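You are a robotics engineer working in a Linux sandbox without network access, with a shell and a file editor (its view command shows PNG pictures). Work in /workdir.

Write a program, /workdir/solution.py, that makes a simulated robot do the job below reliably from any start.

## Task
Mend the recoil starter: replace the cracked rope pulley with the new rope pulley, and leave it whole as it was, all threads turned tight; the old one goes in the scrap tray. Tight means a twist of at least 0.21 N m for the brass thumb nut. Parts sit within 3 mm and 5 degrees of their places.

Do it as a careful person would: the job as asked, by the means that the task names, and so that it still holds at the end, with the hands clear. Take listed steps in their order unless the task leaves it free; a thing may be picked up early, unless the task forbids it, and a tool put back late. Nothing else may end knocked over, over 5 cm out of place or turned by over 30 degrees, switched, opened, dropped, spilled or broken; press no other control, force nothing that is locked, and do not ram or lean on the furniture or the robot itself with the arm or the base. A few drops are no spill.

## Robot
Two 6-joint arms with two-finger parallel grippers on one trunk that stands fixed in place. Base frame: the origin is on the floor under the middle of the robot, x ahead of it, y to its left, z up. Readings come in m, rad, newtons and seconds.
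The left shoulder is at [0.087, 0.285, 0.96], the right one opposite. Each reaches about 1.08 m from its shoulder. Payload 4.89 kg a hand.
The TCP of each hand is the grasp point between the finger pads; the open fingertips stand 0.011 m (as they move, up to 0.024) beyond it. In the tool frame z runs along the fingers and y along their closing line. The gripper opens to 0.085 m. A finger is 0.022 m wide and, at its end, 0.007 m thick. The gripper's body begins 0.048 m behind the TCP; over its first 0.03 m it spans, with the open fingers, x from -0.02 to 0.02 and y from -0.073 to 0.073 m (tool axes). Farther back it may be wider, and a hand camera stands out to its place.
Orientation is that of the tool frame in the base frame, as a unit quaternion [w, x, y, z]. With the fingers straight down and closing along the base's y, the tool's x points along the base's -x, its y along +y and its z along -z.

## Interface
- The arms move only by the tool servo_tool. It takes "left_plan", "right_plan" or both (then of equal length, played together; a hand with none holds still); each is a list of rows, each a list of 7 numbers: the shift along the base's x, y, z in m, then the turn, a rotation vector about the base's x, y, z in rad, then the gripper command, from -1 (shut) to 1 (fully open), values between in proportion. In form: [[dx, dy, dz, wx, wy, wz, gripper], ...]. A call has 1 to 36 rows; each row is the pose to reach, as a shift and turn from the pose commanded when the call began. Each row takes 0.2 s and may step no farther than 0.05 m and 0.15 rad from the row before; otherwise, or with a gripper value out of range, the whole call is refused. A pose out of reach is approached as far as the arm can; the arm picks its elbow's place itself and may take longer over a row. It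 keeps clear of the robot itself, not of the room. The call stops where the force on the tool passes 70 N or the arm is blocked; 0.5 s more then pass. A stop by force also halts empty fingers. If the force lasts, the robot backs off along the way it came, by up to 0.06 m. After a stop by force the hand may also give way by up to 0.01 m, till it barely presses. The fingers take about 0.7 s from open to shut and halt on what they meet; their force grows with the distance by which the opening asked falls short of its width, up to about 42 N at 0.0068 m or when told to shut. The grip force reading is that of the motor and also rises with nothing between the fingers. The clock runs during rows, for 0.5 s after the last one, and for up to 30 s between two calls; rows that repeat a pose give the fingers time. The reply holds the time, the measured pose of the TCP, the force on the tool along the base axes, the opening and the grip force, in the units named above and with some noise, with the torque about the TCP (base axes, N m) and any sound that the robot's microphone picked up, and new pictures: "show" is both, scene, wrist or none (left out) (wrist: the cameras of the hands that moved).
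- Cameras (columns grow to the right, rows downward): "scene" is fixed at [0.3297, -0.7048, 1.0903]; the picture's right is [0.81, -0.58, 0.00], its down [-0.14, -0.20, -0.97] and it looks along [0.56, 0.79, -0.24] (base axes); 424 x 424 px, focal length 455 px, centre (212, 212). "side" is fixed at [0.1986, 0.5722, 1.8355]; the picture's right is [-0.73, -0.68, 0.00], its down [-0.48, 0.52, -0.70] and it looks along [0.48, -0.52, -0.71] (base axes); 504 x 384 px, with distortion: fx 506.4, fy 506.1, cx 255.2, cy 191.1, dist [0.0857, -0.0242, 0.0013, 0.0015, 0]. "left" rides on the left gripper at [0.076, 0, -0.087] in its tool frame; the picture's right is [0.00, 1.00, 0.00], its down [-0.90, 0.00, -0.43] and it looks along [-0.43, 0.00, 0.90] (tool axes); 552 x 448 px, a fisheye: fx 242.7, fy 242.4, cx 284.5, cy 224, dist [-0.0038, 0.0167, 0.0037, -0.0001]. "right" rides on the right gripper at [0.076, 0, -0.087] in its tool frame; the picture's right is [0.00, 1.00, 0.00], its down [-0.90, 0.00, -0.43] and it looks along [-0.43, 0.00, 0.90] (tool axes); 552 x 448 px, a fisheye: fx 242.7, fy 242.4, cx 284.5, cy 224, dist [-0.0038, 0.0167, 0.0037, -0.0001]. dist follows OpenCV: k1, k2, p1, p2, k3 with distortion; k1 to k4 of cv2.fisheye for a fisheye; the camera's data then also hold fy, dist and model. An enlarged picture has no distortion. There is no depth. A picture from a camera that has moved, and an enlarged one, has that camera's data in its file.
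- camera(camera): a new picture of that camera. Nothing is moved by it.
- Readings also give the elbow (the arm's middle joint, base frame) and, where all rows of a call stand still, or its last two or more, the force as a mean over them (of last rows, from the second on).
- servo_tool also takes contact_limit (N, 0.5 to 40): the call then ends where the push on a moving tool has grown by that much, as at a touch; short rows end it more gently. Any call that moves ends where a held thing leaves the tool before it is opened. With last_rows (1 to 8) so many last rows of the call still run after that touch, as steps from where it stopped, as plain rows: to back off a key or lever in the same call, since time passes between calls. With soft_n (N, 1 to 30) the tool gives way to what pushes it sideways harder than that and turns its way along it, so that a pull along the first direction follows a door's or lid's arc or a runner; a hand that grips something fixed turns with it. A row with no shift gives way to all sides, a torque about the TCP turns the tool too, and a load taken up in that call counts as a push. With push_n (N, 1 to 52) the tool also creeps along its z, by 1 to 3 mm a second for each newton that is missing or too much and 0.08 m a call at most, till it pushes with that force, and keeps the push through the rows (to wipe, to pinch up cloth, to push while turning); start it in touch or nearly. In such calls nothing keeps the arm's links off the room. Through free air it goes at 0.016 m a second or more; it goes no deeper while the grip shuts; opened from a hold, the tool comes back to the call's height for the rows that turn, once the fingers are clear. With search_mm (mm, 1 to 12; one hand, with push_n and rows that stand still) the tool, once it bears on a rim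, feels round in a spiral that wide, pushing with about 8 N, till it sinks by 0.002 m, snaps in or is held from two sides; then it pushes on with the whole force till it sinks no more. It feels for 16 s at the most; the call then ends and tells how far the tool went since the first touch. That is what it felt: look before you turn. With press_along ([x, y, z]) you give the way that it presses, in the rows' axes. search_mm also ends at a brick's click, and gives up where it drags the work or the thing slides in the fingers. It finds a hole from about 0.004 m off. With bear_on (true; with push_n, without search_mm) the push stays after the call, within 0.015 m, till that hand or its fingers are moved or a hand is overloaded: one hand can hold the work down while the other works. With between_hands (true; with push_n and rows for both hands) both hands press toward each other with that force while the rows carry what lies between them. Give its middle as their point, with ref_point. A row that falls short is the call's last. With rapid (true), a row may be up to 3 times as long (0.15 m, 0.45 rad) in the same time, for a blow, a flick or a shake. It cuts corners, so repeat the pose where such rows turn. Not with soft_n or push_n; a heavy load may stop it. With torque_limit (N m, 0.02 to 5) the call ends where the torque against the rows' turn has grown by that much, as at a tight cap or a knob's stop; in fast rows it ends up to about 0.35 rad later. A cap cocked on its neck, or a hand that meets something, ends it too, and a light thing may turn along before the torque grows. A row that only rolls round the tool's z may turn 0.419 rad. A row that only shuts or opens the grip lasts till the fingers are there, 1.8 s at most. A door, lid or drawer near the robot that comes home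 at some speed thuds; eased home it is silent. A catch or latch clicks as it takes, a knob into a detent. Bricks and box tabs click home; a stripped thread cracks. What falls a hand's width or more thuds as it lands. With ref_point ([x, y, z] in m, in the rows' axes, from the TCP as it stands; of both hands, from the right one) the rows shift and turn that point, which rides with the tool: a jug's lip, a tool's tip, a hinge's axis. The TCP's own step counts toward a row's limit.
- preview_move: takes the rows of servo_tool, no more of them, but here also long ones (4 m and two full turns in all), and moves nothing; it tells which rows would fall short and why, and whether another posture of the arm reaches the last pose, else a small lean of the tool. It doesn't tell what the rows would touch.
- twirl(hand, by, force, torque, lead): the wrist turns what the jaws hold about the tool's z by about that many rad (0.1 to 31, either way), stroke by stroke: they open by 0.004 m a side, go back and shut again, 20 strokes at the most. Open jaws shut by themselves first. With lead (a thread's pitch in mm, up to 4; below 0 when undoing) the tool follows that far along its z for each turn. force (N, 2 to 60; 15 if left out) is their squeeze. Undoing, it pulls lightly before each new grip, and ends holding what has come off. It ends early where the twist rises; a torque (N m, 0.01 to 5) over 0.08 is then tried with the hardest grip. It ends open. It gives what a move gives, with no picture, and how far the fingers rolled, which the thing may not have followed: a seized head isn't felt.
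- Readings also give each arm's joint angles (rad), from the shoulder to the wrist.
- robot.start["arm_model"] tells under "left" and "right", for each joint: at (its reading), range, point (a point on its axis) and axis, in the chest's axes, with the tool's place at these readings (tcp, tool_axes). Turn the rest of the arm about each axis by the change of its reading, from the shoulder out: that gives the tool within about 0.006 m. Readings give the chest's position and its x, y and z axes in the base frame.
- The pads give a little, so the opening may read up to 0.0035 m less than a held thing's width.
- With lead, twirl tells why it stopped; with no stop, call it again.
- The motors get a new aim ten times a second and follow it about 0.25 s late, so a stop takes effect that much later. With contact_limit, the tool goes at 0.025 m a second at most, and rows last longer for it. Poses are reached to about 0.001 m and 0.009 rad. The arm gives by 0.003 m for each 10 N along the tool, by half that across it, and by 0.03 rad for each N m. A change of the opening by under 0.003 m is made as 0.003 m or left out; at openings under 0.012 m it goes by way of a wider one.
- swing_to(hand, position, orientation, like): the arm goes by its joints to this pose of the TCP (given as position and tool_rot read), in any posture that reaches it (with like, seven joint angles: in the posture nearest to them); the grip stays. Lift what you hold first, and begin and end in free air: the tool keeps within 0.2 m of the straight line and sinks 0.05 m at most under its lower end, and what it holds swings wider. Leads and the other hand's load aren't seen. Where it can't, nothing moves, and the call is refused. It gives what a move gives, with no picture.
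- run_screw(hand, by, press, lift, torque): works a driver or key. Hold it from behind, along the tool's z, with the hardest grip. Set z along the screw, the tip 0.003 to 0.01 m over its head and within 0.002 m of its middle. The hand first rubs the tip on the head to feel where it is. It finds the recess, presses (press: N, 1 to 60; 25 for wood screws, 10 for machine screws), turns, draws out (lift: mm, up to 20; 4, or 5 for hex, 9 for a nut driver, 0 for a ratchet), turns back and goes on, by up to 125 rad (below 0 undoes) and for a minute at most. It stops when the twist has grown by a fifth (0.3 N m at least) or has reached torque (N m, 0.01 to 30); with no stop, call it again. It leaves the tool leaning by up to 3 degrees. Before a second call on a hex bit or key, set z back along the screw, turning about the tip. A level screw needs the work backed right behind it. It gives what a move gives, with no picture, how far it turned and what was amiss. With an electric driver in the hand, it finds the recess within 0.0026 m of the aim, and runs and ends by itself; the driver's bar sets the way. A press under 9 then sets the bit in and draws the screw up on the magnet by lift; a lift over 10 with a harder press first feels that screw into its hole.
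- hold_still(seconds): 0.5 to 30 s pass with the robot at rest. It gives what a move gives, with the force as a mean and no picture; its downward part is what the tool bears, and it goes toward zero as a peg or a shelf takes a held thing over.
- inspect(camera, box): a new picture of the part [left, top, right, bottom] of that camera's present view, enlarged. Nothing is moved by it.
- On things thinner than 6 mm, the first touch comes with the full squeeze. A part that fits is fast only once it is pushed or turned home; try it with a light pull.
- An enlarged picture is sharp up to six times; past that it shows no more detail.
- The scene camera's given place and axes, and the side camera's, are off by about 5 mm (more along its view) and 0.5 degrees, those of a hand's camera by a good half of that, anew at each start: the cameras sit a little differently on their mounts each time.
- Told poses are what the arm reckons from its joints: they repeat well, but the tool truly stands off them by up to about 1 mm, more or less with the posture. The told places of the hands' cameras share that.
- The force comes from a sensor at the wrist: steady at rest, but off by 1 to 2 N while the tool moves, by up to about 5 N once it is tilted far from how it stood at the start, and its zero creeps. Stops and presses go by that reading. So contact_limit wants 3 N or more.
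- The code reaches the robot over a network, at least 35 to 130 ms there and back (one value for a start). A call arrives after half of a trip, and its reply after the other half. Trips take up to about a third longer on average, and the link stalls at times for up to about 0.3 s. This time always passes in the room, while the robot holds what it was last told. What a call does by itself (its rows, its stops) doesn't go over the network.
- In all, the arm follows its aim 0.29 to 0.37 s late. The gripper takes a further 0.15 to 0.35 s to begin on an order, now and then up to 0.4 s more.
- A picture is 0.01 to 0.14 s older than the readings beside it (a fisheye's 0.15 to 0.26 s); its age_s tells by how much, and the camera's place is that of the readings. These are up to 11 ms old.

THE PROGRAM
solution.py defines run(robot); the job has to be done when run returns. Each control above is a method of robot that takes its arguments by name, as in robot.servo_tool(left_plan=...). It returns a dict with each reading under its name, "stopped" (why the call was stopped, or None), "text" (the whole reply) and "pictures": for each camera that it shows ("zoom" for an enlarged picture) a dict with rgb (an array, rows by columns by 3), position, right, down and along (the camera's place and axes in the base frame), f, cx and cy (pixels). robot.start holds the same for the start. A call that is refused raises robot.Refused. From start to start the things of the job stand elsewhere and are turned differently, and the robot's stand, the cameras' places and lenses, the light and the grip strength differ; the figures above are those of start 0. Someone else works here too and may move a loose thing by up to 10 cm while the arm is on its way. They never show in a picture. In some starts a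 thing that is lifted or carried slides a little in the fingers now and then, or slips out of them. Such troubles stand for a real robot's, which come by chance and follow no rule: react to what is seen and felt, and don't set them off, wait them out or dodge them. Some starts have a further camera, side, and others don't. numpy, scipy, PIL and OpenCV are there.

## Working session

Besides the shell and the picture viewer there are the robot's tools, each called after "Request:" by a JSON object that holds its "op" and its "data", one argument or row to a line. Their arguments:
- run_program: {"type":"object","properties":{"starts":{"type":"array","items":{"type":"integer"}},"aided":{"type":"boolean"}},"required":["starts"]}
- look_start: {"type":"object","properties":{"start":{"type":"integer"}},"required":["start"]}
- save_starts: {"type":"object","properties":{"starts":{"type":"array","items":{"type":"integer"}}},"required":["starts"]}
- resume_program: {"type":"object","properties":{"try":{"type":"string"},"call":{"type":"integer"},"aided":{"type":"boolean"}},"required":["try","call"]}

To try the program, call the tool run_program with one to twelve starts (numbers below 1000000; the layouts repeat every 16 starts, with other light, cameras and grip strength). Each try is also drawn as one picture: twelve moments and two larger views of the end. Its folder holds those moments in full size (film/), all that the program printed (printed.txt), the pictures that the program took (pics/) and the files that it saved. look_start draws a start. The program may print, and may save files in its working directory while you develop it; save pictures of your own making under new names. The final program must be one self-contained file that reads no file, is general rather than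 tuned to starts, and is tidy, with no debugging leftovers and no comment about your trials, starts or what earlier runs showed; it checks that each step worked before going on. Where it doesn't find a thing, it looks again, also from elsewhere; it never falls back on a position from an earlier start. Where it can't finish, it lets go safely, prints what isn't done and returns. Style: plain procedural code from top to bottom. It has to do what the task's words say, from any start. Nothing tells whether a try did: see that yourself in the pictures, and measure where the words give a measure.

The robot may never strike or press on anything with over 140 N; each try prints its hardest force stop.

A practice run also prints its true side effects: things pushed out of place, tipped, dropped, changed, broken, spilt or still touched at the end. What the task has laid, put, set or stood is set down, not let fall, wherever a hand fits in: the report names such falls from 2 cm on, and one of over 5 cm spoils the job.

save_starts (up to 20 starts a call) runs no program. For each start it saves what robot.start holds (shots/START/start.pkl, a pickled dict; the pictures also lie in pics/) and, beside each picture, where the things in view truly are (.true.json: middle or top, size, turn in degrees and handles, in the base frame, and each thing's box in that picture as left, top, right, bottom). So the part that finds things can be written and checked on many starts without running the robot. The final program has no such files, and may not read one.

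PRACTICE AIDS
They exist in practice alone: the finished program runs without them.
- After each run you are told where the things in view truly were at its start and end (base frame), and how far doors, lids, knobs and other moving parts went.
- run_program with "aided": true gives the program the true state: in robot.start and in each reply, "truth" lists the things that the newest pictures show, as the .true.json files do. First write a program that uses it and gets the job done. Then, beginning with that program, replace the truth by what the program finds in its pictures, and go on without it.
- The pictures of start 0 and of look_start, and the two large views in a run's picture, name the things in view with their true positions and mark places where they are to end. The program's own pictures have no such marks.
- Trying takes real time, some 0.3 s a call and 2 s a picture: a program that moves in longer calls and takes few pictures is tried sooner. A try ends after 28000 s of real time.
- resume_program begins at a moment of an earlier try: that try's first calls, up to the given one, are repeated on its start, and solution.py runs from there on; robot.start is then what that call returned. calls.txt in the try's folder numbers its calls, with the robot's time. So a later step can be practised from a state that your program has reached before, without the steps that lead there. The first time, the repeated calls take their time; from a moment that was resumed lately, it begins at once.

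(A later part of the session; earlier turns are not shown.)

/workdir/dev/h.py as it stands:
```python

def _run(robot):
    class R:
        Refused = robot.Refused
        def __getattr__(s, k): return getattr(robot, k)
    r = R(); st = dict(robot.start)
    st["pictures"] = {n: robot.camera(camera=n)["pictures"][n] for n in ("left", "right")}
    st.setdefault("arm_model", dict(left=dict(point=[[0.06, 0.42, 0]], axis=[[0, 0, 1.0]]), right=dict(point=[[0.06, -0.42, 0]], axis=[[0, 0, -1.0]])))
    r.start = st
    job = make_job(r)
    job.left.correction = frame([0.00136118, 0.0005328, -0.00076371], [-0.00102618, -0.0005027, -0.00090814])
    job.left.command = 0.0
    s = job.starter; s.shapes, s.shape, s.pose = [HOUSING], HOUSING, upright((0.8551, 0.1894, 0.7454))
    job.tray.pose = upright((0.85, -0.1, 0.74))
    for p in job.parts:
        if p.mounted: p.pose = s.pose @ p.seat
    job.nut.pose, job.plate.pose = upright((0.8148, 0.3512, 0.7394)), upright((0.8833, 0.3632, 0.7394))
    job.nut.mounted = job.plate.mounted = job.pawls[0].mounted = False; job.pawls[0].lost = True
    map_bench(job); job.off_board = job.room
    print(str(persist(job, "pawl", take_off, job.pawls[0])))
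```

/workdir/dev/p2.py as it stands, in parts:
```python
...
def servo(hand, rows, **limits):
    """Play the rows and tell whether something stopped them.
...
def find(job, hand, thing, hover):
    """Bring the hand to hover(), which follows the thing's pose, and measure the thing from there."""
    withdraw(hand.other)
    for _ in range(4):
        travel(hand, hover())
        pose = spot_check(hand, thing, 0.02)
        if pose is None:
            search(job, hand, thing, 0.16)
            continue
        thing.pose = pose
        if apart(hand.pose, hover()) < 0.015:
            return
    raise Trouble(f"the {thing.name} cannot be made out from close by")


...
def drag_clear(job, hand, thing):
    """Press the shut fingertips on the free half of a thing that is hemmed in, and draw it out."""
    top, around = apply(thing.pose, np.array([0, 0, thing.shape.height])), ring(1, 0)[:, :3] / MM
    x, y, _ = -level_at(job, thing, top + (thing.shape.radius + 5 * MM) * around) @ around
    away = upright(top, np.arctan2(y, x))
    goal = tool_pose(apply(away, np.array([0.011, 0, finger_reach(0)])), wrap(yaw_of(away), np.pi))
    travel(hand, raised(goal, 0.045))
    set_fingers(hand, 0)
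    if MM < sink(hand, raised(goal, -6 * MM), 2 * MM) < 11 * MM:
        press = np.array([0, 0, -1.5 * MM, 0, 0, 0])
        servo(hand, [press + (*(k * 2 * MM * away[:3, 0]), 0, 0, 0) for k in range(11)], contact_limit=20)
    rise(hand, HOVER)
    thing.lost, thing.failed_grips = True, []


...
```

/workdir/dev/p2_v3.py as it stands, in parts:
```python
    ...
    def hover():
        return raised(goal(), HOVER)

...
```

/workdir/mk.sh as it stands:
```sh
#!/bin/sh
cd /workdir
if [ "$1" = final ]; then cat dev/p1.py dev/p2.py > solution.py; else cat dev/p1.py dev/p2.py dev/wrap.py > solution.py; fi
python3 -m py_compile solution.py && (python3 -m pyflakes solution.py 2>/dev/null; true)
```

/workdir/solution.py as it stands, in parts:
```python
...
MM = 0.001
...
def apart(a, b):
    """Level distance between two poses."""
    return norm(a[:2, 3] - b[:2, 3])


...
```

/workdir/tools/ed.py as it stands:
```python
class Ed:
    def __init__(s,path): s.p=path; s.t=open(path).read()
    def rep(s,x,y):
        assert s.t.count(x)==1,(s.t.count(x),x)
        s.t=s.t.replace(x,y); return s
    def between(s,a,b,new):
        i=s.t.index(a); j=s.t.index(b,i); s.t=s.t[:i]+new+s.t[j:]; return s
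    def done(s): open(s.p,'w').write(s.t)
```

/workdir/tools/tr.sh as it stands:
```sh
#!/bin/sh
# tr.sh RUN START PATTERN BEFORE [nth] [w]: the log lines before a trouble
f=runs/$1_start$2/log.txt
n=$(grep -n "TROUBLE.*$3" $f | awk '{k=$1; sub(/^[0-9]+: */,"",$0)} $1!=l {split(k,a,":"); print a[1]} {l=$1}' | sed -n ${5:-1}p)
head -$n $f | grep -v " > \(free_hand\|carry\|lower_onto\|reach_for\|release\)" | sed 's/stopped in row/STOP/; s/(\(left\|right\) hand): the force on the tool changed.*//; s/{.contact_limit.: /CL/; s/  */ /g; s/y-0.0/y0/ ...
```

Request:
{"op": "resume_program", "data": {
  "try": "054_start65",
  "call": 190,
  "aided": true
}}

```text
start 65: the program ran to its end; ended at 847 s after 246 calls; force stops 0; side effects: none; picture: runs/056_start65/film.png
truly, at the start (base frame, m): new rope pulley middle [0.81, -0.281, 0.766], turned 106.0 degrees; pawl middle [0.864, 0.176, 0.802], turned 28.0 degrees; pawl middle [0.846, 0.204, 0.802], turned -152.0 degrees; friction plate middle [0.855, 0.19, 0.816], turned -90.0 degrees; brass thumb nut middle [0.855, 0.19, 0.83], turned -90.0 degrees; cracked rope pulley middle [0.855, 0.19, 0.786], turned -90.0 degrees; scrap top [0.895, -0.051, 0.75], turned 89.0 degrees; scrap tray middle [0.895, -0.051, 0.759], turned 89.0 degrees; starter board middle [0.855, -0.01, 0.743], turned -90.0 degrees
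truly, at the end (base frame, m): new rope pulley middle [0.845, -0.209, 0.766], turned 109.0 degrees; pawl middle [0.864, 0.175, 0.802], turned 28.0 degrees; pawl middle [0.825, 0.264, 0.761], turned -126.0 degrees; friction plate middle [0.883, 0.363, 0.747], turned -90.0 degrees; brass thumb nut middle [0.815, 0.352, 0.747], turned -104.0 degrees; cracked rope pulley middle [0.855, 0.189, 0.786], turned -90.0 degrees; scrap top [0.895, -0.051, 0.75], turned 89.0 degrees; starter housing middle [0.855, 0.19, 0.789], turned -90.0 degrees; starter board middle [0.855, -0.01, 0.743], turned -90.0 degrees; scrap tray middle [0.895, -0.051, 0.759], turned 89.0 degrees; recoil starter leaflet middle [1.122, -0.002, 0.873], turned -91.0 degrees
pawl: the fingers find no room round it.
pawl: the fingers find no room round it.
pawl: the fingers find no room round it.
pawl: the near pawl cannot be made out from close by.
pawl: the near pawl cannot be made out from close by.
pawl: the near pawl cannot be made out from close by.
pawl: the near pawl cannot be made out from close by.
pawl: the near pawl cannot be made out from close by.
False
```

```bash
cd /workdir; tools/tr.sh 056 65 "drag_clear" 32 | cut -c1-170; echo; tools/tr.sh 056 65 "drag_clear" 14 2 | cut -c1-170; echo;  tools/tr.sh 056 65 "drag_clear" 45 3 | cut -c1-190
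```

```text
==> standard input <==

==> runs/056_start65/log.txt <==
2 > map_bench 
3 . l (782.3 306.5 1035.4 y-21.9 t0.2) w42.8 F [0.2,-0.5,-0.6] j-0.41 
4 . l (510.0 419.8 1049.9 y0.1 t0.1) w42.8 F [0.5,-0.1,-0.4] j-0.30 
5 . r (744.9 -160.5 995.2 y0.1 t11.4) w85.1 F [0.1,-0.3,-0.3] j-0.18 
7 . r (745.1 -160.5 1050.4 y0.1 t11.4) w85.1 F [0.6,-0.4,-0.3] j-0.18 
8 . r (510.0 -420.0 1050.1 y-0.3 t0.1) w85.1 F [0.1,-0.1,0.8] j0.30 
9 . l (745.0 189.5 995.3 y0.1 t11.6) w42.8 F [0.7,-0.1,0.1] j0.15 
10 > persist pawl near pawl
10 > take left near pawl


==> standard input <==

==> runs/056_start65/log.txt <==
2 > map_bench 
3 . l (782.3 306.5 1035.4 y-21.9 t0.2) w42.8 F [0.2,-0.5,-0.6] j-0.41 
4 . l (510.0 419.8 1049.9 y0.1 t0.1) w42.8 F [0.5,-0.1,-0.4] j-0.30 
5 . r (744.9 -160.5 995.2 y0.1 t11.4) w85.1 F [0.1,-0.3,-0.3] j-0.18 
7 . r (745.1 -160.5 1050.4 y0.1 t11.4) w85.1 F [0.6,-0.4,-0.3] j-0.18 
8 . r (510.0 -420.0 1050.1 y-0.3 t0.1) w85.1 F [0.1,-0.1,0.8] j0.30 
9 . l (745.0 189.5 995.3 y0.1 t11.6) w42.8 F [0.7,-0.1,0.1] j0.15 
10 > persist pawl near pawl
10 > take left near pawl


==> standard input <==

==> runs/056_start65/log.txt <==
2 > map_bench 
3 . l (782.3 306.5 1035.4 y-21.9 t0.2) w42.8 F [0.2,-0.5,-0.6] j-0.41 
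4 . l (510.0 419.8 1049.9 y0.1 t0.1) w42.8 F [0.5,-0.1,-0.4] j-0.30 
5 . r (744.9 -160.5 995.2 y0.1 t11.4) w85.1 F [0.1,-0.3,-0.3] j-0.18 
7 . r (745.1 -160.5 1050.4 y0.1 t11.4) w85.1 F [0.6,-0.4,-0.3] j-0.18 
8 . r (510.0 -420.0 1050.1 y-0.3 t0.1) w85.1 F [0.1,-0.1,0.8] j0.30 
9 . l (745.0 189.5 995.3 y0.1 t11.6) w42.8 F [0.7,-0.1,0.1] j0.15 
10 > persist pawl near pawl
10 > take left near pawl
```

```bash
cd /workdir; grep -c drag_clear solution.py; grep -n "drag_clear\|TROUBLE" runs/056_start65/log.txt | head -20; cat tools/lg.sh; tools/lg.sh 056 65 10 75 | cut -c1-170
```

```text
3
58: 44  436.7    > drag_clear  left near pawl
65: 50  452.7    ! TROUBLE reach_for the fingers find no room round it
66: 50  452.7   ! TROUBLE take the fingers find no room round it
121: 87  520.5    > drag_clear  left near pawl
128: 93  536.3    ! TROUBLE reach_for the fingers find no room round it
129: 93  536.3   ! TROUBLE take the fingers find no room round it
184:130  605.5    > drag_clear  left near pawl
191:136  621.8    ! TROUBLE reach_for the fingers find no room round it
192:136  621.8   ! TROUBLE take the fingers find no room round it
221:155  658.5    ! TROUBLE reach_for the near pawl cannot be made out from close by
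222:155  658.5   ! TROUBLE take the near pawl cannot be made out from close by
270:187  716.8    ! TROUBLE reach_for the near pawl cannot be made out from close by
271:187  716.8   ! TROUBLE take the near pawl cannot be made out from close by
304:206  757.1    ! TROUBLE reach_for the near pawl cannot be made out from close by
305:206  757.1   ! TROUBLE take the near pawl cannot be made out from close by
338:225  800.7    ! TROUBLE reach_for the near pawl cannot be made out from close by
339:225  800.7   ! TROUBLE take the near pawl cannot be made out from close by
372:244  842.6    ! TROUBLE reach_for the near pawl cannot be made out from close by
373:244  842.6   ! TROUBLE take the near pawl cannot be made out from close by
#!/bin/sh
# lg.sh RUN START FROM TO
awk -v a=$3 -v b=$4 '$1>=a && $1<=b' runs/$1_start$2/log.txt | sed 's/stopped in row/STOP/; s/(\(left\|right\) hand): the force on the tool changed.*//; s/{.contact_limit.: /CL/; s/  */ /g; s/y-0.0/y0/g; s/, /,/g' | cut -c1-${5:-175}
 10 376.6 > persist pawl near pawl
 10 376.6 > take left near pawl
 10 376.6 > reach_for left near pawl 
 10 376.6 > search left near pawl 
 11 378.2 . l (765.7 203.7 995.6 y0.1 t11.5) w42.8 F [0.7,-0.5,-0.5] Tz 0.03 j0.12 
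 12 378.2 recognise PAWL(827.6 258.1 745.4 y-122.9 t0.0)s0.89 PAWL_UPSIDE_DOWN(809.3 249.5 780.8 y-121.5 t9.3)s0.71 true (864 176 797 y28 t0) (822 257 756 y-124 t7)
 13 388.7 . l (828.0 257.9 890.4 y0.0 t0.3) w42.8 F [0.0,-0.1,-0.6] Tz 0.02 j0.04 
 14 388.7 recognise PAWL(821.3 255.2 757.3 y-124.7 t7.0)s0.90 true (864 176 797 y28 t0) (822 257 756 y-124 t7)
 14 388.7 plan PAWL turn 90 w33 shift 4 (820.3 259.7 787.1 y-34.5 t7.0)
 15 393.3 . l (825.7 264.6 846.5 y-34.7 t7.1) w42.8 F [0.3,-0.4,-0.3] Tz -0.01 j-0.61 
 16 393.3 locate PAWL guess (821.3 255.2 757.3 y-124.7 t7.0) -> (820.5 255.6 757.3 y-124.8 t7.0) s0.93 true (822 257 756 y-124 t7)
 16 393.3 plan PAWL turn 90 w33 shift 4 (819.5 260.1 787.2 y-34.6 t7.0)
 16 393.3 plan PAWL turn 90 w33 shift 4 (819.5 260.1 787.2 y-34.6 t7.0)
 17 395.4 . l (825.7 264.6 846.5 y-34.7 t7.1) w42.8 F [-0.1,-0.1,-0.3] Tz 0.0 j-0.61 
 18 396.8 . l (823.3 263.8 832.1 y-34.6 t7.1) w42.8 F [0.6,0.0,-0.3] Tz 0.0 j-0.61 
 19 399.3 . l (821.1 261.3 801.1 y-34.8 t7.1) w42.8 F [0.6,-0.1,0.3] Tz 0.01 j-0.61 CL3.0} STOP 9 
 20 400.4 . l (821.1 261.3 801.1 y-34.8 t7.2) w42.8 F [0.0,-0.3,0.7] Tz -0.01 j-0.61 CL3.0} STOP 2 
 21 402.1 . l (824.5 265.5 847.1 y-34.7 t6.8) w42.8 F [-0.1,-0.3,-1.0] Tz -0.01 j-0.61 
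 21 402.1 plan PAWL turn 90 w33 shift 4 (819.5 260.1 787.2 y-34.6 t7.0)
 22 403.6 . l (824.5 265.5 847.1 y-34.6 t6.9) w42.8 F [0.0,-0.3,-1.1] Tz -0.01 j-0.61 
 23 403.6 locate PAWL guess (820.5 255.6 757.3 y-124.8 t7.0) -> (820.7 255.6 757.3 y-124.7 t7.0) s0.92 true (822 257 756 y-124 t7)
 23 403.6 plan PAWL turn 90 w33 shift 4 (819.7 260.1 787.2 y-34.6 t7.0)
 23 403.6 plan PAWL turn 90 w33 shift 4 (819.7 260.1 787.2 y-34.6 t7.0)
 24 405.6 . l (824.5 265.5 847.1 y-34.7 t6.8) w42.8 F [0.2,-0.3,-0.9] Tz -0.02 j-0.61 
 25 407.1 . l (823.8 263.7 831.7 y-34.7 t6.8) w42.8 F [0.3,-0.2,-0.5] Tz 0.03 j-0.61 
 26 409.4 . l (821.0 260.6 801.1 y-34.7 t6.9) w42.8 F [0.5,-0.1,0.1] Tz 0.01 j-0.60 CL3.0} STOP 9 
 27 410.5 . l (821.0 260.7 801.1 y-34.7 t6.9) w42.8 F [0.1,0.4,0.5] Tz 0.0 j-0.61 CL3.0} STOP 2 
 28 412.1 . l (824.4 265.6 846.8 y-34.3 t7.0) w42.8 F [0.0,-0.7,-1.1] Tz 0.0 j-0.60 
 28 412.1 plan PAWL turn 0 w10 shift -16 (814.0 244.8 790.0 y-124.7 t7.0)
 29 413.9 . l (824.7 265.7 846.9 y-125.0 t6.9) w42.8 F [0.4,-0.4,-0.9] Tz -0.02 j-2.18 
 30 415.3 . l (819.1 250.1 849.1 y-125.0 t7.0) w42.8 F [0.7,0.3,-0.7] Tz 0.01 j-2.16 
 31 415.3 locate PAWL guess (820.7 255.6 757.3 y-124.7 t7.0) -> (820.9 257.4 757.1 y-124.5 t7.0) s0.95 true (822 257 756 y-124 t7)
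 31 415.3 plan PAWL turn 0 w10 shift -16 (814.3 246.6 789.8 y-124.5 t7.0)
 31 415.3 plan PAWL turn 0 w10 shift -16 (814.3 246.6 789.8 y-124.5 t7.0)
 32 417.9 . l (819.2 250.3 849.1 y-124.9 t7.4) w20.0 F [0.6,-0.1,-0.7] Tz -0.01 j-2.16 
 33 419.3 . l (818.4 250.5 835.0 y-124.4 t7.3) w19.6 F [0.1,0.0,-0.6] Tz 0.02 j-2.16 
 34 421.7 . l (815.7 248.0 805.3 y-124.4 t7.3) w19.6 F [0.5,0.0,0.4] Tz 0.0 j-2.15 CL3.0} STOP 9 
 35 422.9 . l (815.7 248.0 805.3 y-124.4 t7.1) w19.6 F [0.2,-0.4,0.1] Tz 0.0 j-2.15 CL3.0} STOP 3 
 36 424.6 . l (819.2 252.0 849.4 y-124.3 t7.0) w20.0 F [0.5,0.0,-0.8] Tz -0.02 j-2.15 
 36 424.6 plan PAWL turn 90 w33 shift 0 (823.2 259.6 786.9 y-34.3 t7.0)
 37 426.3 . l (819.4 251.9 849.3 y-34.6 t7.3) w20.0 F [0.4,-0.2,-1.3] Tz -0.02 j-0.59 
 38 427.7 . l (828.4 265.4 846.4 y-34.8 t7.3) w20.0 F [0.3,-0.5,-0.9] Tz -0.01 j-0.61 
 39 427.7 locate PAWL guess (820.9 257.4 757.1 y-124.5 t7.0) -> (820.8 255.5 757.3 y-124.8 t7.0) s0.94 true (822 257 756 y-124 t7)
 39 427.7 plan PAWL turn 90 w33 shift 0 (823.0 257.7 787.1 y-34.6 t7.0)
 39 427.7 plan PAWL turn 90 w33 shift 0 (823.0 257.7 787.1 y-34.6 t7.0)
 40 430.1 . l (828.9 264.8 846.2 y-34.2 t7.3) w43.9 F [0.2,-0.2,-0.6] Tz 0.03 j-0.60 
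 41 431.6 . l (827.5 261.5 831.6 y-34.2 t7.3) w43.6 F [0.4,-0.2,-0.4] Tz -0.02 j-0.60 
 42 433.9 . l (824.1 258.5 800.5 y-34.5 t7.1) w43.9 F [0.5,0.3,0.5] Tz -0.01 j-0.60 CL3.0} STOP 9 
 43 435.1 . l (824.0 258.5 800.5 y-34.5 t7.1) w43.9 F [0.7,-0.2,0.5] Tz 0.0 j-0.60 CL3.0} STOP 2 
 44 436.7 . l (828.1 262.8 847.0 y-34.5 t7.0) w43.9 F [0.5,-0.1,-0.9] Tz -0.02 j-0.60 
 44 436.7 > drag_clear left near pawl
 45 438.9 . l (819.1 267.1 837.5 y-71.9 t0.2) w43.9 F [0.6,-0.2,-0.3] Tz 0.01 j-1.23 
 46 440.9 . l (819.1 267.1 837.5 y-71.9 t0.2) w0.0 F [0.5,-0.2,-0.2] Tz 0.01 j-1.23 
 47 446.6 . l (818.3 267.1 792.9 y-71.9 t0.2) w0.0 F [0.6,0.2,0.5] Tz 0.01 j-1.23 CL3.0} STOP 25 
 48 447.9 . l (818.3 267.1 792.9 y-71.9 t0.3) w0.0 F [0.3,0.2,0.8] Tz 0.01 j-1.23 CL3.0} STOP 3 
 49 450.9 . l (812.0 286.0 790.9 y-71.8 t0.2) w0.0 F [0.3,-0.1,-0.2] Tz -0.01 j-1.25 CL20} 
 50 452.7 . l (812.2 286.0 851.3 y-71.8 t0.2) w0.0 F [0.6,-0.1,-0.4] Tz 0.0 j-1.25 
 50 452.7 ! TROUBLE reach_for the fingers find no room round it
 50 452.7 ! TROUBLE take the fingers find no room round it
 50 452.7 > free_hand left
 51 454.6 . l (812.2 286.0 851.3 y-71.8 t0.2) w40.0 F [0.5,0.3,-0.5] Tz 0.01 j-1.25 
 52 456.0 . l (811.7 286.0 875.5 y-71.8 t0.2) w40.0 F [0.5,0.0,-0.7] Tz -0.01 j-1.25 
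 52 456.0 > free_hand right
 52 456.0 > take left near pawl
 52 456.0 > reach_for left near pawl 
 52 456.0 > search left near pawl 
 53 458.0 . l (812.1 286.1 955.2 y-71.8 t0.2) w40.0 F [0.5,0.2,-0.8] Tz -0.01 j-1.25 
 54 461.2 . l (741.4 255.6 995.1 y-0.2 t11.1) w40.0 F [1.1,0.1,-0.2] Tz 0.01 j0.04 
 55 461.2 recognise PAWL_UPSIDE_DOWN(829.0 257.2 745.4 y-122.8 t0.0)s0.92 PAWL(807.2 248.3 775.4 y-116.6 t0.0)s0.47 true (864 176 797 y28 t0) (823 258 756 y-124 t6)
 56 471.8 . l (829.0 256.9 890.5 y0 t0.2) w40.0 F [0.3,0.2,-0.1] Tz 0.02 j0.04 
 57 471.8 recognise PAWL(822.1 256.6 757.5 y-124.5 t6.5)s0.92 true (864 176 797 y28 t0) (823 258 756 y-124 t6)
 57 471.8 plan PAWL turn 90 w33 shift 4 (820.9 261.0 787.3 y-34.4 t6.5)
 58 476.4 . l (825.4 266.0 846.8 y-34.3 t6.5) w40.0 F [0.5,-0.2,-0.5] Tz 0.01 j-0.60 
 59 476.4 locate PAWL guess (822.1 256.6 757.5 y-124.5 t6.5) -> (821.1 257.2 757.5 y-124.5 t6.5) s0.95 true (823 258 756 y-124 t6)
 59 476.4 plan PAWL turn 90 w33 shift 4 (819.9 261.5 787.4 y-34.3 t6.5)
 59 476.4 plan PAWL turn 90 w33 shift 4 (819.9 261.5 787.4 y-34.3 t6.5)
 60 478.7 . l (825.4 266.0 846.9 y-34.3 t6.5) w43.9 F [0.1,-0.1,-0.5] Tz 0.0 j-0.60 
 61 480.1 . l (823.5 264.6 832.5 y-34.3 t6.5) w43.9 F [0.5,-0.3,-0.6] Tz 0.02 j-0.60 
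 62 482.6 . l (820.9 262.5 801.2 y-34.2 t6.6) w43.9 F [0.3,-0.1,0.5] Tz -0.01 j-0.60 CL3.0} STOP 9 
 63 483.8 . l (820.9 262.5 801.1 y-34.4 t6.6) w43.9 F [0.0,-0.7,1.0] Tz -0.02 j-0.60 CL3.0} STOP 2 
 64 485.4 . l (825.2 266.6 846.4 y-34.4 t6.5) w43.9 F [0.8,0.0,-1.1] Tz 0.0 j-0.60 
 64 485.4 plan PAWL turn 90 w33 shift 4 (819.9 261.5 787.4 y-34.3 t6.5)
 65 486.9 . l (825.2 266.6 846.4 y-34.4 t6.5) w43.9 F [0.3,0.1,-1.3] Tz 0.01 j-0.60 
 66 486.9 locate PAWL guess (821.1 257.2 757.5 y-124.5 t6.5) -> (821.4 257.4 757.5 y-124.6 t6.5) s0.95 true (823 258 756 y-124 t6)
 66 486.9 plan PAWL turn 90 w33 shift 4 (820.2 261.7 787.3 y-34.5 t6.5)
 66 486.9 plan PAWL turn 90 w33 shift 4 (820.2 261.7 787.3 y-34.5 t6.5)
 67 488.9 . l (825.2 266.6 846.4 y-34.4 t6.5) w43.9 F [0.3,-0.3,-1.3] Tz 0.02 j-0.60 
 68 490.4 . l (823.3 265.5 832.5 y-34.4 t6.5) w43.9 F [0.6,-0.1,-0.5] Tz 0.0 j-0.60 
 69 492.9 . l (821.7 262.6 801.0 y-34.3 t6.5) w43.9 F [0.0,0.1,0.4] Tz 0.0 j-0.60 CL3.0} STOP 9 
 70 494.0 . l (821.4 262.7 801.0 y-34.3 t6.5) w43.9 F [0.1,-0.2,0.2] Tz 0.0 j-0.60 CL3.0} STOP 2 
 71 495.6 . l (824.4 266.8 847.1 y-34.9 t6.6) w43.9 F [0.4,-0.5,-1.1] Tz -0.01 j-0.61 
 71 495.6 plan PAWL turn 0 w10 shift -16 (814.6 246.4 790.1 y-124.6 t6.5)
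 72 497.3 . l (824.3 266.6 846.8 y-124.7 t6.5) w43.9 F [0.5,-0.1,-0.8] Tz 0.0 j-2.18 
 73 498.7 . l (820.1 251.4 849.5 y-124.5 t6.5) w43.9 F [0.3,0.3,-0.7] Tz 0.01 j-2.15 
 74 498.7 locate PAWL guess (821.4 257.4 757.5 y-124.6 t6.5) -> (821.5 258.3 755.6 y-124.5 t6.5) s0.96 true (823 258 756 y-124 t6)
 74 498.7 plan PAWL turn 0 w10 shift -16 (814.7 247.4 788.2 y-124.5 t6.5)
 74 498.7 plan PAWL turn 0 w10 shift -16 (814.7 247.4 788.2 y-124.5 t6.5)
 75 501.5 . l (820.0 251.5 849.4 y-124.5 t6.5) w20.0 F [0.3,0.3,-0.9] Tz 0.0 j-2.15 
```

```bash
cd /workdir; tools/lg.sh 056 65 130 156 200
```

```text
130 605.5 . l (836.1 260.3 845.7 y-34.1 t6.5) w43.9 F [0.7,-0.8,-1.2] Tz -0.02 j-0.59 
130 605.5 > drag_clear left near pawl
131 608.2 . l (822.6 270.6 837.1 y-88.2 t0.3) w43.9 F [0.5,-0.5,-0.6] Tz 0.04 j-1.52 
132 610.0 . l (822.6 270.6 837.0 y-88.2 t0.3) w0.0 F [0.5,-0.6,-0.5] Tz 0.03 j-1.52 
133 615.6 . l (823.0 270.8 792.7 y-88.2 t0.3) w0.0 F [0.4,-0.2,0.7] Tz 0.02 j-1.52 CL3.0} STOP 25 
134 616.9 . l (823.0 270.8 792.7 y-88.2 t0.3) w0.0 F [0.3,0.1,0.6] Tz 0.01 j-1.52 CL3.0} STOP 3 
135 619.9 . l (822.1 290.7 790.7 y-88.2 t0.3) w0.0 F [0.3,-0.4,-0.6] Tz 0.03 j-1.55 CL20} 
136 621.8 . l (822.1 290.7 851.1 y-88.2 t0.3) w0.0 F [0.5,-0.4,-0.9] Tz 0.02 j-1.55 
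136 621.8 ! TROUBLE reach_for the fingers find no room round it
136 621.8 ! TROUBLE take the fingers find no room round it
136 621.8 > free_hand left
137 623.6 . l (822.1 290.7 851.1 y-88.2 t0.3) w40.0 F [0.3,-0.4,-0.8] Tz 0.01 j-1.55 
138 625.2 . l (821.9 290.6 875.1 y-88.2 t0.3) w40.0 F [-0.2,-0.5,-0.8] Tz 0.03 j-1.55 
138 625.2 > free_hand right
138 625.2 > take left near pawl
138 625.2 > reach_for left near pawl 
138 625.2 > search left near pawl 
139 627.2 . l (822.0 290.7 955.1 y-88.2 t0.3) w40.0 F [0.3,-0.5,-1.0] Tz 0.02 j-1.55 
140 628.9 . l (822.0 290.7 955.1 y0.2 t0.3) w40.0 F [0.5,-0.6,-0.9] Tz 0.01 j-0.00 
141 630.7 . l (742.4 258.4 995.3 y0.1 t11.3) w40.0 F [1.1,-0.2,-0.3] Tz 0.05 j0.04 
142 630.7 recognise PAWL_UPSIDE_DOWN(829.8 262.6 745.4 y-127.1 t0.0)s0.88 true (864 175 797 y28 t0) (825 264 756 y-126 t0)
143 642.2 . l (829.7 263.2 889.9 y0 t0.2) w40.0 F [0.1,-0.2,-0.7] Tz 0.01 j0.03 
144 642.2 recognise PAWL(824.5 263.3 755.2 y-125.8 t0.0)s0.94 true (864 175 797 y28 t0) (825 264 756 y-126 t0)
145 646.9 . l (824.6 263.4 845.7 y-35.6 t0.3) w40.0 F [0.6,-0.6,-0.4] Tz 0.02 j-0.59 
146 646.9 locate PAWL guess (824.5 263.3 755.2 y-125.8 t0.0) -> (824.2 263.7 755.2 y-125.7 t0.0) s0.94 true (825 264 756 y-126 t0)
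146 646.9 plan PAWL turn 180 w10 shift -16 (833.5 276.7 786.2 y54.3 t0.0)
146 646.9 plan PAWL turn 180 w10 shift -16 (833.5 276.7 786.2 y54.3 t0.0)
147 649.3 . l (824.5 263.3 845.3 y54.0 t0.4) w40.0 F [0.6,-0.3,-0.4] Tz 0.04 j0.97 
148 650.7 . l (833.8 276.8 846.6 y54.5 t0.1) w40.0 F [0.3,-0.7,-0.6] Tz 0.01 j0.96 
149 650.7 locate PAWL guess (824.2 263.7 755.2 y-125.7 t0.0) -> (825.7 263.3 755.2 y-125.9 t0.0) s0.95 true (825 264 756 y-126 t0)
150 653.2 . l (833.6 276.7 846.2 y-36.2 t0.3) w40.0 F [-0.1,-0.9,-0.4] Tz 0.02 j-0.62 
151 654.6 . l (825.0 263.3 845.0 y-35.6 t0.2) w40.0 F [0.3,-0.2,-0.6] Tz 0.03 j-0.59 
152 654.6 locate PAWL guess (825.7 263.3 755.2 y-125.9 t0.0) -> (824.1 263.7 755.2 y-125.7 t0.0) s0.93 true (825 264 756 y-126 t0)
152 654.6 plan PAWL turn 180 w10 shift -16 (833.4 276.7 786.2 y54.3 t0.0)
152 654.6 plan PAWL turn 180 w10 shift -16 (833.4 276.7 786.2 y54.3 t0.0)
153 657.0 . l (825.1 263.1 845.2 y54.1 t0.1) w40.0 F [0.3,-0.7,-0.6] Tz 0.01 j0.98 
154 658.5 . l (833.7 276.4 846.0 y54.2 t0.1) w40.0 F [0.1,-0.7,-0.7] Tz 0.01 j0.96 
155 658.5 locate PAWL guess (824.1 263.7 755.2 y-125.7 t0.0) -> (825.6 263.2 755.2 y-125.9 t0.0) s0.96 true (825 264 756 y-126 t0)
155 658.5 ! TROUBLE reach_for the near pawl cannot be made out from close by
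155 658.5 ! TROUBLE take the near pawl cannot be made out from close by
155 658.5 > free_hand left
156 660.9 . l (833.7 276.4 846.1 y54.2 t0.1) w52.0 F [0.3,-0.6,-0.9] Tz 0.01 j0.96 
```

```bash
cd /workdir; export OMP_NUM_THREADS=1
python3 - <<'E'
import sys; sys.path[:0]=['tools']
from ed import Ed
e=Ed('dev/p2.py')
e.rep('''        press = np.array([0, 0, -1.5 * MM, 0, 0, 0])
        servo(hand, [press + (*(k * 2 * MM * away[:3, 0]), 0, 0, 0) for k in range(11)], contact_limit=20)
''','''        servo(hand, [[*(max(k, 0) * 1.5 * MM * away[:3, 0]), 0, 0, 0] for k in range(-4, 11)], push_n=6)
''')
e.rep('''        thing.pose = pose
        if apart(hand.pose, hover()) < 0.015:
            return
''','''        expected, thing.pose = thing.pose, pose
        if apart(expected, pose) < 0.015:
            return
''')
e.done()
E
./mk.sh; cat dev/h.py >> solution.py
```

```text
(no output)
```

Request:
{"op": "resume_program", "data": {
  "try": "054_start65",
  "call": 190,
  "aided": true
}}

```text
start 65: the program ran to its end; ended at 796 s after 213 calls; force stops 0; side effects: none; picture: runs/057_start65/film.png
truly, at the start (base frame, m): new rope pulley middle [0.81, -0.281, 0.766], turned 106.0 degrees; pawl middle [0.864, 0.176, 0.802], turned 28.0 degrees; pawl middle [0.846, 0.204, 0.802], turned -152.0 degrees; friction plate middle [0.855, 0.19, 0.816], turned -90.0 degrees; brass thumb nut middle [0.855, 0.19, 0.83], turned -90.0 degrees; cracked rope pulley middle [0.855, 0.19, 0.786], turned -90.0 degrees; scrap top [0.895, -0.051, 0.75], turned 89.0 degrees; scrap tray middle [0.895, -0.051, 0.759], turned 89.0 degrees; starter board middle [0.855, -0.01, 0.743], turned -90.0 degrees
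truly, at the end (base frame, m): new rope pulley middle [0.845, -0.209, 0.766], turned 109.0 degrees; pawl middle [0.865, 0.176, 0.802], turned 28.0 degrees; pawl middle [0.744, 0.348, 0.745], turned -90.0 degrees; friction plate middle [0.883, 0.363, 0.747], turned -90.0 degrees; brass thumb nut middle [0.815, 0.352, 0.747], turned -104.0 degrees; cracked rope pulley middle [0.855, 0.189, 0.786], turned -90.0 degrees; scrap top [0.895, -0.051, 0.75], turned 89.0 degrees; starter housing middle [0.855, 0.19, 0.789], turned -90.0 degrees; starter board middle [0.855, -0.01, 0.743], turned -90.0 degrees; scrap tray middle [0.895, -0.051, 0.759], turned 89.0 degrees; bronze bush middle [0.815, 0.333, 0.385], turned 180.0 degrees; bronze bush middle [0.815, 0.386, 0.385], turned 180.0 degrees
pawl: the fingers find no room round it.
pawl: the fingers find no room round it.
pawl: the fingers did not close on it properly.
pawl: the fingers did not close on it properly.
True
```

```bash
cd /workdir; grep -n "drag_clear\|TROUBLE" runs/057_start65/log.txt | cut -c1-120; tools/lg.sh 057 65 44 57 200; echo ...;  tools/lg.sh 057 65 86 215 200 | grep -v " \. l.*[0-9] $" | uniq -f2 | cut -c1-170
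```

```text
56: 46  442.0    > drag_clear  left near pawl
63: 52  458.7    ! TROUBLE reach_for the fingers find no room round it
64: 52  458.7   ! TROUBLE take the fingers find no room round it
114: 90  532.1    > drag_clear  left near pawl
121: 96  548.8    ! TROUBLE reach_for the fingers find no room round it
122: 96  548.8   ! TROUBLE take the fingers find no room round it
151:116  591.4    ! TROUBLE close_on the fingers did not close on it properly
152:116  591.4   ! TROUBLE take the fingers did not close on it properly
179:135  632.9    ! TROUBLE close_on the fingers did not close on it properly
180:135  632.9   ! TROUBLE take the fingers did not close on it properly
 44 439.2 . l (815.5 247.1 805.6 y-124.5 t6.4) w19.6 F [-0.4,0.0,1.2] Tz -0.02 j-2.15 CL3.0} STOP 8 
 45 440.4 . l (815.6 247.0 805.6 y-124.7 t6.4) w19.6 F [0.1,0.2,0.3] Tz 0.01 j-2.15 CL3.0} STOP 3 
 46 442.0 . l (819.0 251.1 848.0 y-124.5 t7.0) w20.0 F [0.2,-0.4,-1.1] Tz 0.0 j-2.16 
 46 442.0 > drag_clear left near pawl
 47 444.6 . l (819.0 269.3 835.4 y-73.7 t0.5) w19.6 F [0.5,-0.1,-0.4] Tz 0.03 j-1.27 
 48 446.3 . l (819.0 269.3 835.4 y-73.7 t0.5) w0.0 F [0.5,-0.1,-0.6] Tz 0.02 j-1.27 
 49 451.8 . l (818.8 269.1 792.5 y-73.7 t0.5) w0.0 F [0.4,0.2,1.3] Tz 0.02 j-1.27 CL3.0} STOP 24 
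 50 453.0 . l (818.9 268.9 792.6 y-73.7 t0.1) w0.0 F [0.3,0.0,0.7] Tz 0.04 j-1.26 CL3.0} STOP 3 
 51 456.9 . l (814.8 283.1 787.7 y-73.7 t0.1) w0.0 F [0.4,-0.3,-0.1] Tz 0.01 j-1.28 {'push_n': 6} 
 52 458.7 . l (814.5 283.2 848.2 y-73.7 t0.1) w0.0 F [0.7,-0.1,-0.6] Tz 0.01 j-1.28 
 52 458.7 ! TROUBLE reach_for the fingers find no room round it
 52 458.7 ! TROUBLE take the fingers find no room round it
 52 458.7 > free_hand left
 53 460.7 . l (814.5 283.2 848.2 y-73.7 t0.1) w40.0 F [0.6,0.1,-0.5] Tz 0.01 j-1.28 
 54 462.3 . l (814.7 283.0 875.4 y-73.7 t0.1) w40.0 F [0.8,0.1,-0.5] Tz 0.01 j-1.28 
 54 462.3 > free_hand right
 54 462.3 > take left near pawl
 54 462.3 > reach_for left near pawl 
 54 462.3 > search left near pawl 
 55 464.4 . l (814.3 283.0 955.4 y-73.7 t0.1) w40.0 F [0.3,0.2,-0.9] Tz -0.01 j-1.28 
 56 467.6 . l (740.8 256.9 995.6 y-0.1 t11.4) w40.0 F [1.0,0.2,-0.4] Tz 0.01 j0.04 
 57 467.6 recognise PAWL_ON_SIDE(831.8 261.3 745.4 y-131.5 t0.0)s0.74 true (865 176 797 y28 t0) (826 262 754 y-131 t90)
...
 90 532.1 > drag_clear left near pawl
 95 547.0 . l (829.7 288.0 791.3 y84.4 t0.2) w0.0 F [0.7,0.9,5.3] Tz 0.01 j1.47 {'push_n': 6} 
 96 548.8 ! TROUBLE reach_for the fingers find no room round it
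 96 548.8 ! TROUBLE take the fingers find no room round it
 96 548.8 > free_hand left
 98 552.3 > free_hand right
 98 552.3 > take left near pawl
 98 552.3 > reach_for left near pawl 
 98 552.3 > search left near pawl 
102 557.8 recognise PAWL_ON_SIDE(830.6 265.8 745.4 y-138.1 t0.0)s0.75 true (865 176 797 y28 t0) (826 267 754 y-138 t90)
104 570.3 recognise PAWL_ON_SIDE(825.0 266.1 756.3 y-138.1 t0.0)s0.90 true (865 176 797 y28 t0) (826 267 754 y-138 t90)
104 570.3 plan PAWL_ON_SIDE turn 270 w33 shift -8 (819.6 272.1 784.7 y131.9 t0.0)
107 576.6 locate PAWL_ON_SIDE guess (825.0 266.1 756.3 y-138.1 t0.0) -> (827.0 266.9 756.3 y-138.4 t0.0) s0.78 true (826 267 754 y-138 t90)
107 576.6 plan PAWL_ON_SIDE turn 270 w33 shift -8 (821.7 272.9 784.7 y131.6 t0.0)
110 583.6 . l (822.2 273.0 784.8 y131.5 t0.2) w43.9 F [0.1,-0.2,0.8] Tz 0.03 j2.31 CL3.0} 
113 586.1 locate PAWL_ON_SIDE guess (827.0 266.9 756.3 y-138.4 t0.0) -> (827.2 266.7 756.3 y-138.0 t0.0) s0.54 true (826 267 754 y-138 t90)
114 588.1 > close_on left near pawl 
116 591.4 ! TROUBLE close_on the fingers did not close on it properly
116 591.4 ! TROUBLE take the fingers did not close on it properly
116 591.4 > free_hand left
118 595.0 > free_hand right
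118 595.0 > take left near pawl
118 595.0 > reach_for left near pawl 
118 595.0 > search left near pawl 
122 600.9 recognise PAWL_ON_SIDE(830.7 265.6 745.4 y-137.7 t0.0)s0.77 true (865 176 797 y28 t0) (826 267 754 y-138 t90)
124 612.7 recognise PAWL_ON_SIDE(824.8 265.8 756.5 y-137.8 t0.0)s0.90 true (865 176 797 y28 t0) (826 267 754 y-138 t90)
124 612.7 plan PAWL_ON_SIDE turn 90 w33 shift 8 (819.4 271.7 784.9 y-47.8 t0.0)
126 617.7 locate PAWL_ON_SIDE guess (824.8 265.8 756.5 y-137.8 t0.0) -> (824.2 266.7 756.5 y-137.8 t0.0) s0.92 true (826 267 754 y-138 t90)
129 625.0 . l (821.1 270.6 784.7 y-48.2 t0.3) w43.9 F [0.5,-0.5,-0.3] Tz 0.02 j-0.82 CL3.0} 
132 627.4 locate PAWL_ON_SIDE guess (824.2 266.7 756.5 y-137.8 t0.0) -> (824.0 266.9 756.5 y-137.9 t0.0) s0.81 true (826 267 754 y-138 t90)
133 629.4 > close_on left near pawl 
135 632.9 ! TROUBLE close_on the fingers did not close on it properly
135 632.9 ! TROUBLE take the fingers did not close on it properly
135 632.9 > free_hand left
137 636.5 > free_hand right
137 636.5 > take left near pawl
137 636.5 > reach_for left near pawl 
137 636.5 > search left near pawl 
140 641.2 recognise PAWL_ON_SIDE(830.1 261.6 745.4 y-131.2 t0.0)s0.76 true (865 176 797 y28 t0) (825 263 754 y-132 t90)
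142 652.6 recognise PAWL_ON_SIDE(823.9 261.7 756.7 y-131.4 t0.0)s0.90 true (865 176 797 y28 t0) (825 263 754 y-132 t90)
142 652.6 plan PAWL_ON_SIDE turn 0 w10 shift 0 (823.9 261.7 786.2 y-131.4 t0.0)
145 658.9 locate PAWL_ON_SIDE guess (823.9 261.7 756.7 y-131.4 t0.0) -> (825.7 265.3 760.9 y-131.4 t0.0) s0.88 true (825 263 754 y-132 t90)
145 658.9 plan PAWL_ON_SIDE turn 180 w10 shift -16 (836.2 277.3 790.4 y48.6 t0.0)
149 668.7 . l (836.6 277.3 790.5 y48.8 t0.1) w20.0 F [0.2,0.0,-0.2] Tz 0.03 j0.86 CL3.0} 
150 671.0 . l (836.2 277.2 782.5 y48.8 t0.1) w20.0 F [0.4,-0.6,-0.4] Tz 0.02 j0.86 CL3.0} 
151 671.0 locate PAWL_ON_SIDE guess (825.7 265.3 760.9 y-131.4 t0.0) -> (824.9 261.2 757.0 y-131.7 t4.3) s0.86 true (825 263 754 y-132 t90)
152 673.1 > close_on left near pawl 
153 674.7 > tip_over left
153 674.7 > park left
153 674.7 > carry left 
154 677.7 . l (835.8 273.2 825.6 y48.2 t0.2) w11.2 F [0.3,-0.5,-1.3] Tz 0.0 j0.86 CL10} 
155 680.8 > lower_onto left 
156 680.8 locate PAWL_ON_SIDE guess (743.3 347.1 766.4 y-134.7 t0.5) -> (743.4 345.9 766.4 y-135.2 t0.5) s0.82 true (743 347 765 y-134 t89)
157 683.3 . l (755.2 361.5 777.6 y45.2 t4.0) w11.2 F [0.2,-0.4,-0.8] Tz 0.05 j0.67 CL3.0} 
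159 686.8 > release left 
162 690.3 locate PAWL_ON_SIDE guess (742.7 347.5 739.4 y-135.0 t0.0) -> (742.9 348.0 739.4 y-133.9 t0.0) s0.89 true (742 349 738 y-134 t90)
162 690.3 > reach_for left near pawl 
162 690.3 > search left near pawl 
165 695.3 recognise PAWL_ON_SIDE(738.7 347.9 745.4 y-133.8 t0.0)s0.75 true (865 176 797 y28 t0) (742 349 738 y-134 t90)
167 707.7 recognise PAWL_ON_SIDE(741.7 347.9 740.2 y-134.0 t0.0)s0.91 true (865 176 797 y28 t0) (742 349 738 y-134 t90)
169 712.8 locate PAWL_ON_SIDE guess (741.7 347.9 740.2 y-134.0 t0.0) -> (740.9 348.5 740.2 y-134.2 t0.0) s0.92 true (742 349 738 y-134 t90)
172 720.0 . l (737.5 352.5 764.8 y-44.4 t0.5) w44.5 F [0.5,0.1,-0.7] Tz 0.04 j-0.87 CL3.0} 
175 722.7 locate PAWL_ON_SIDE guess (740.9 348.5 740.2 y-134.2 t0.0) -> (741.1 348.5 740.2 y-134.4 t0.0) s0.85 true (742 349 738 y-134 t90)
176 724.7 > close_on left near pawl 
177 726.5 > tip_over left
177 726.5 > carry left 
178 728.7 . l (737.5 352.2 785.4 y-44.3 t0.1) w32.4 F [0.3,-0.2,-1.0] Tz 0.02 j-0.87 CL10} 
181 732.4 locate PAWL_ON_SIDE guess (727.3 367.1 763.4 y0.3 t0.1) -> (727.9 367.9 761.7 y1.2 t0.1) s0.80 true (727 368 761 y1 t90)
184 740.2 . l (726.7 383.0 767.1 y89.9 t66.3) w32.4 F [1.1,-1.1,-2.1] Tz -0.09 j0.67 CL3.0} 
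188 748.0 > reach_for left near pawl 
188 748.0 > search left near pawl 
192 753.5 recognise PAWL(728.7 371.5 735.5 y-3.4 t0.0)s0.90 true (865 176 797 y28 t0) (727 372 740 y-3 t0)
194 765.5 recognise PAWL(726.3 371.3 739.9 y-3.2 t0.0)s0.96 true (865 176 797 y28 t0) (727 372 740 y-3 t0)
197 771.0 locate PAWL guess (726.3 371.3 739.9 y-3.2 t0.0) -> (727.9 371.7 739.9 y-3.1 t0.0) s0.96 true (727 372 740 y-3 t0)
200 777.6 . l (728.5 371.9 766.2 y87.1 t0.1) w44.5 F [0.3,-0.2,-0.1] Tz 0.04 j1.39 CL3.0} 
201 777.6 locate PAWL guess (727.9 371.7 739.9 y-3.1 t0.0) -> (728.0 371.7 739.9 y-3.4 t0.0) s0.95 true (727 372 740 y-3 t0)
202 779.6 > close_on left near pawl 
203 781.2 > park left
203 781.2 > carry left 
204 783.4 . l (728.3 371.9 789.2 y86.6 t0.4) w32.8 F [0.6,-0.3,-0.8] Tz 0.01 j1.38 CL10} 
206 786.8 > lower_onto left 
207 786.8 locate PAWL guess (743.2 347.0 763.3 y-90.0 t0.4) -> (743.1 345.5 763.3 y-90.1 t0.4) s0.78 true (744 347 763 y-90 t0)
208 789.4 . l (743.0 347.5 773.9 y0.0 t0.5) w32.8 F [0.4,0.0,-0.1] Tz 0.04 j-0.09 CL3.0} 
210 792.7 > release left 
213 796.2 locate PAWL guess (743.1 347.1 739.4 y-90.1 t0.0) -> (743.3 347.1 739.4 y-89.7 t0.0) s0.89 true (744 348 740 y-90 t0)
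```

```bash
cd /workdir; cp dev/p1.py dev/p1_v9.py; cp dev/p2.py dev/p2_v9.py; ./mk.sh; grep -n "^_DROPS" solution.py; tail -3 solution.py; cat tools/sum.sh
```

```text
1458:_DROPS = {}
_print = print
def print(text):
    if "TEST" not in text: _print(text.replace("Trying to ", ""))
#!/bin/sh
# summary of a run: troubles, sounds, weak or missing fits
for d in runs/$1_start*; do echo "== $d $(tail -1 $d/log.txt | cut -c1-11)"; grep "TROUBLE\|sound\|heard\|-> None\|Error" $d/log.txt | awk '{k=$1" "$3} k!=l {print} {l=k}' | sed 's/  */ /g' | cut -c1-${2:-170} | head -${3:-12}; done
```

Request:
{"op": "run_program", "data": {
  "starts": [224]
}}

```text
start 224: the program ran to its end; ended at 727 s after 408 calls; force stops 0; side effects: none; picture: runs/058_start224/film.png
truly, at the start (base frame, m): new rope pulley middle [0.928, -0.298, 0.766], turned -67.0 degrees; pawl middle [0.864, 0.126, 0.802], turned 28.0 degrees; friction plate middle [0.855, 0.14, 0.816], turned -90.0 degrees; brass thumb nut middle [0.855, 0.14, 0.83], turned -90.0 degrees; cracked rope pulley middle [0.855, 0.14, 0.786], turned -90.0 degrees; scrap top [0.806, -0.07, 0.75], turned 59.0 degrees; starter housing middle [0.855, 0.14, 0.789], turned -90.0 degrees; scrap tray middle [0.806, -0.07, 0.759], turned 59.0 degrees; starter board middle [0.855, -0.06, 0.743], turned -90.0 degrees
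truly, at the end (base frame, m): new rope pulley middle [0.855, 0.14, 0.786], turned -89.0 degrees; pawl middle [0.865, 0.126, 0.802], turned 29.0 degrees; pawl middle [0.846, 0.154, 0.802], turned -151.0 degrees; friction plate middle [0.855, 0.139, 0.816], turned -90.0 degrees; brass thumb nut middle [0.855, 0.139, 0.83], turned 39.0 degrees; cracked rope pulley middle [0.808, -0.071, 0.77], turned -90.0 degrees; scrap top [0.806, -0.07, 0.75], turned 59.0 degrees
The thumb nut is tightened to 0.41 N m.
The starter is mended.
```

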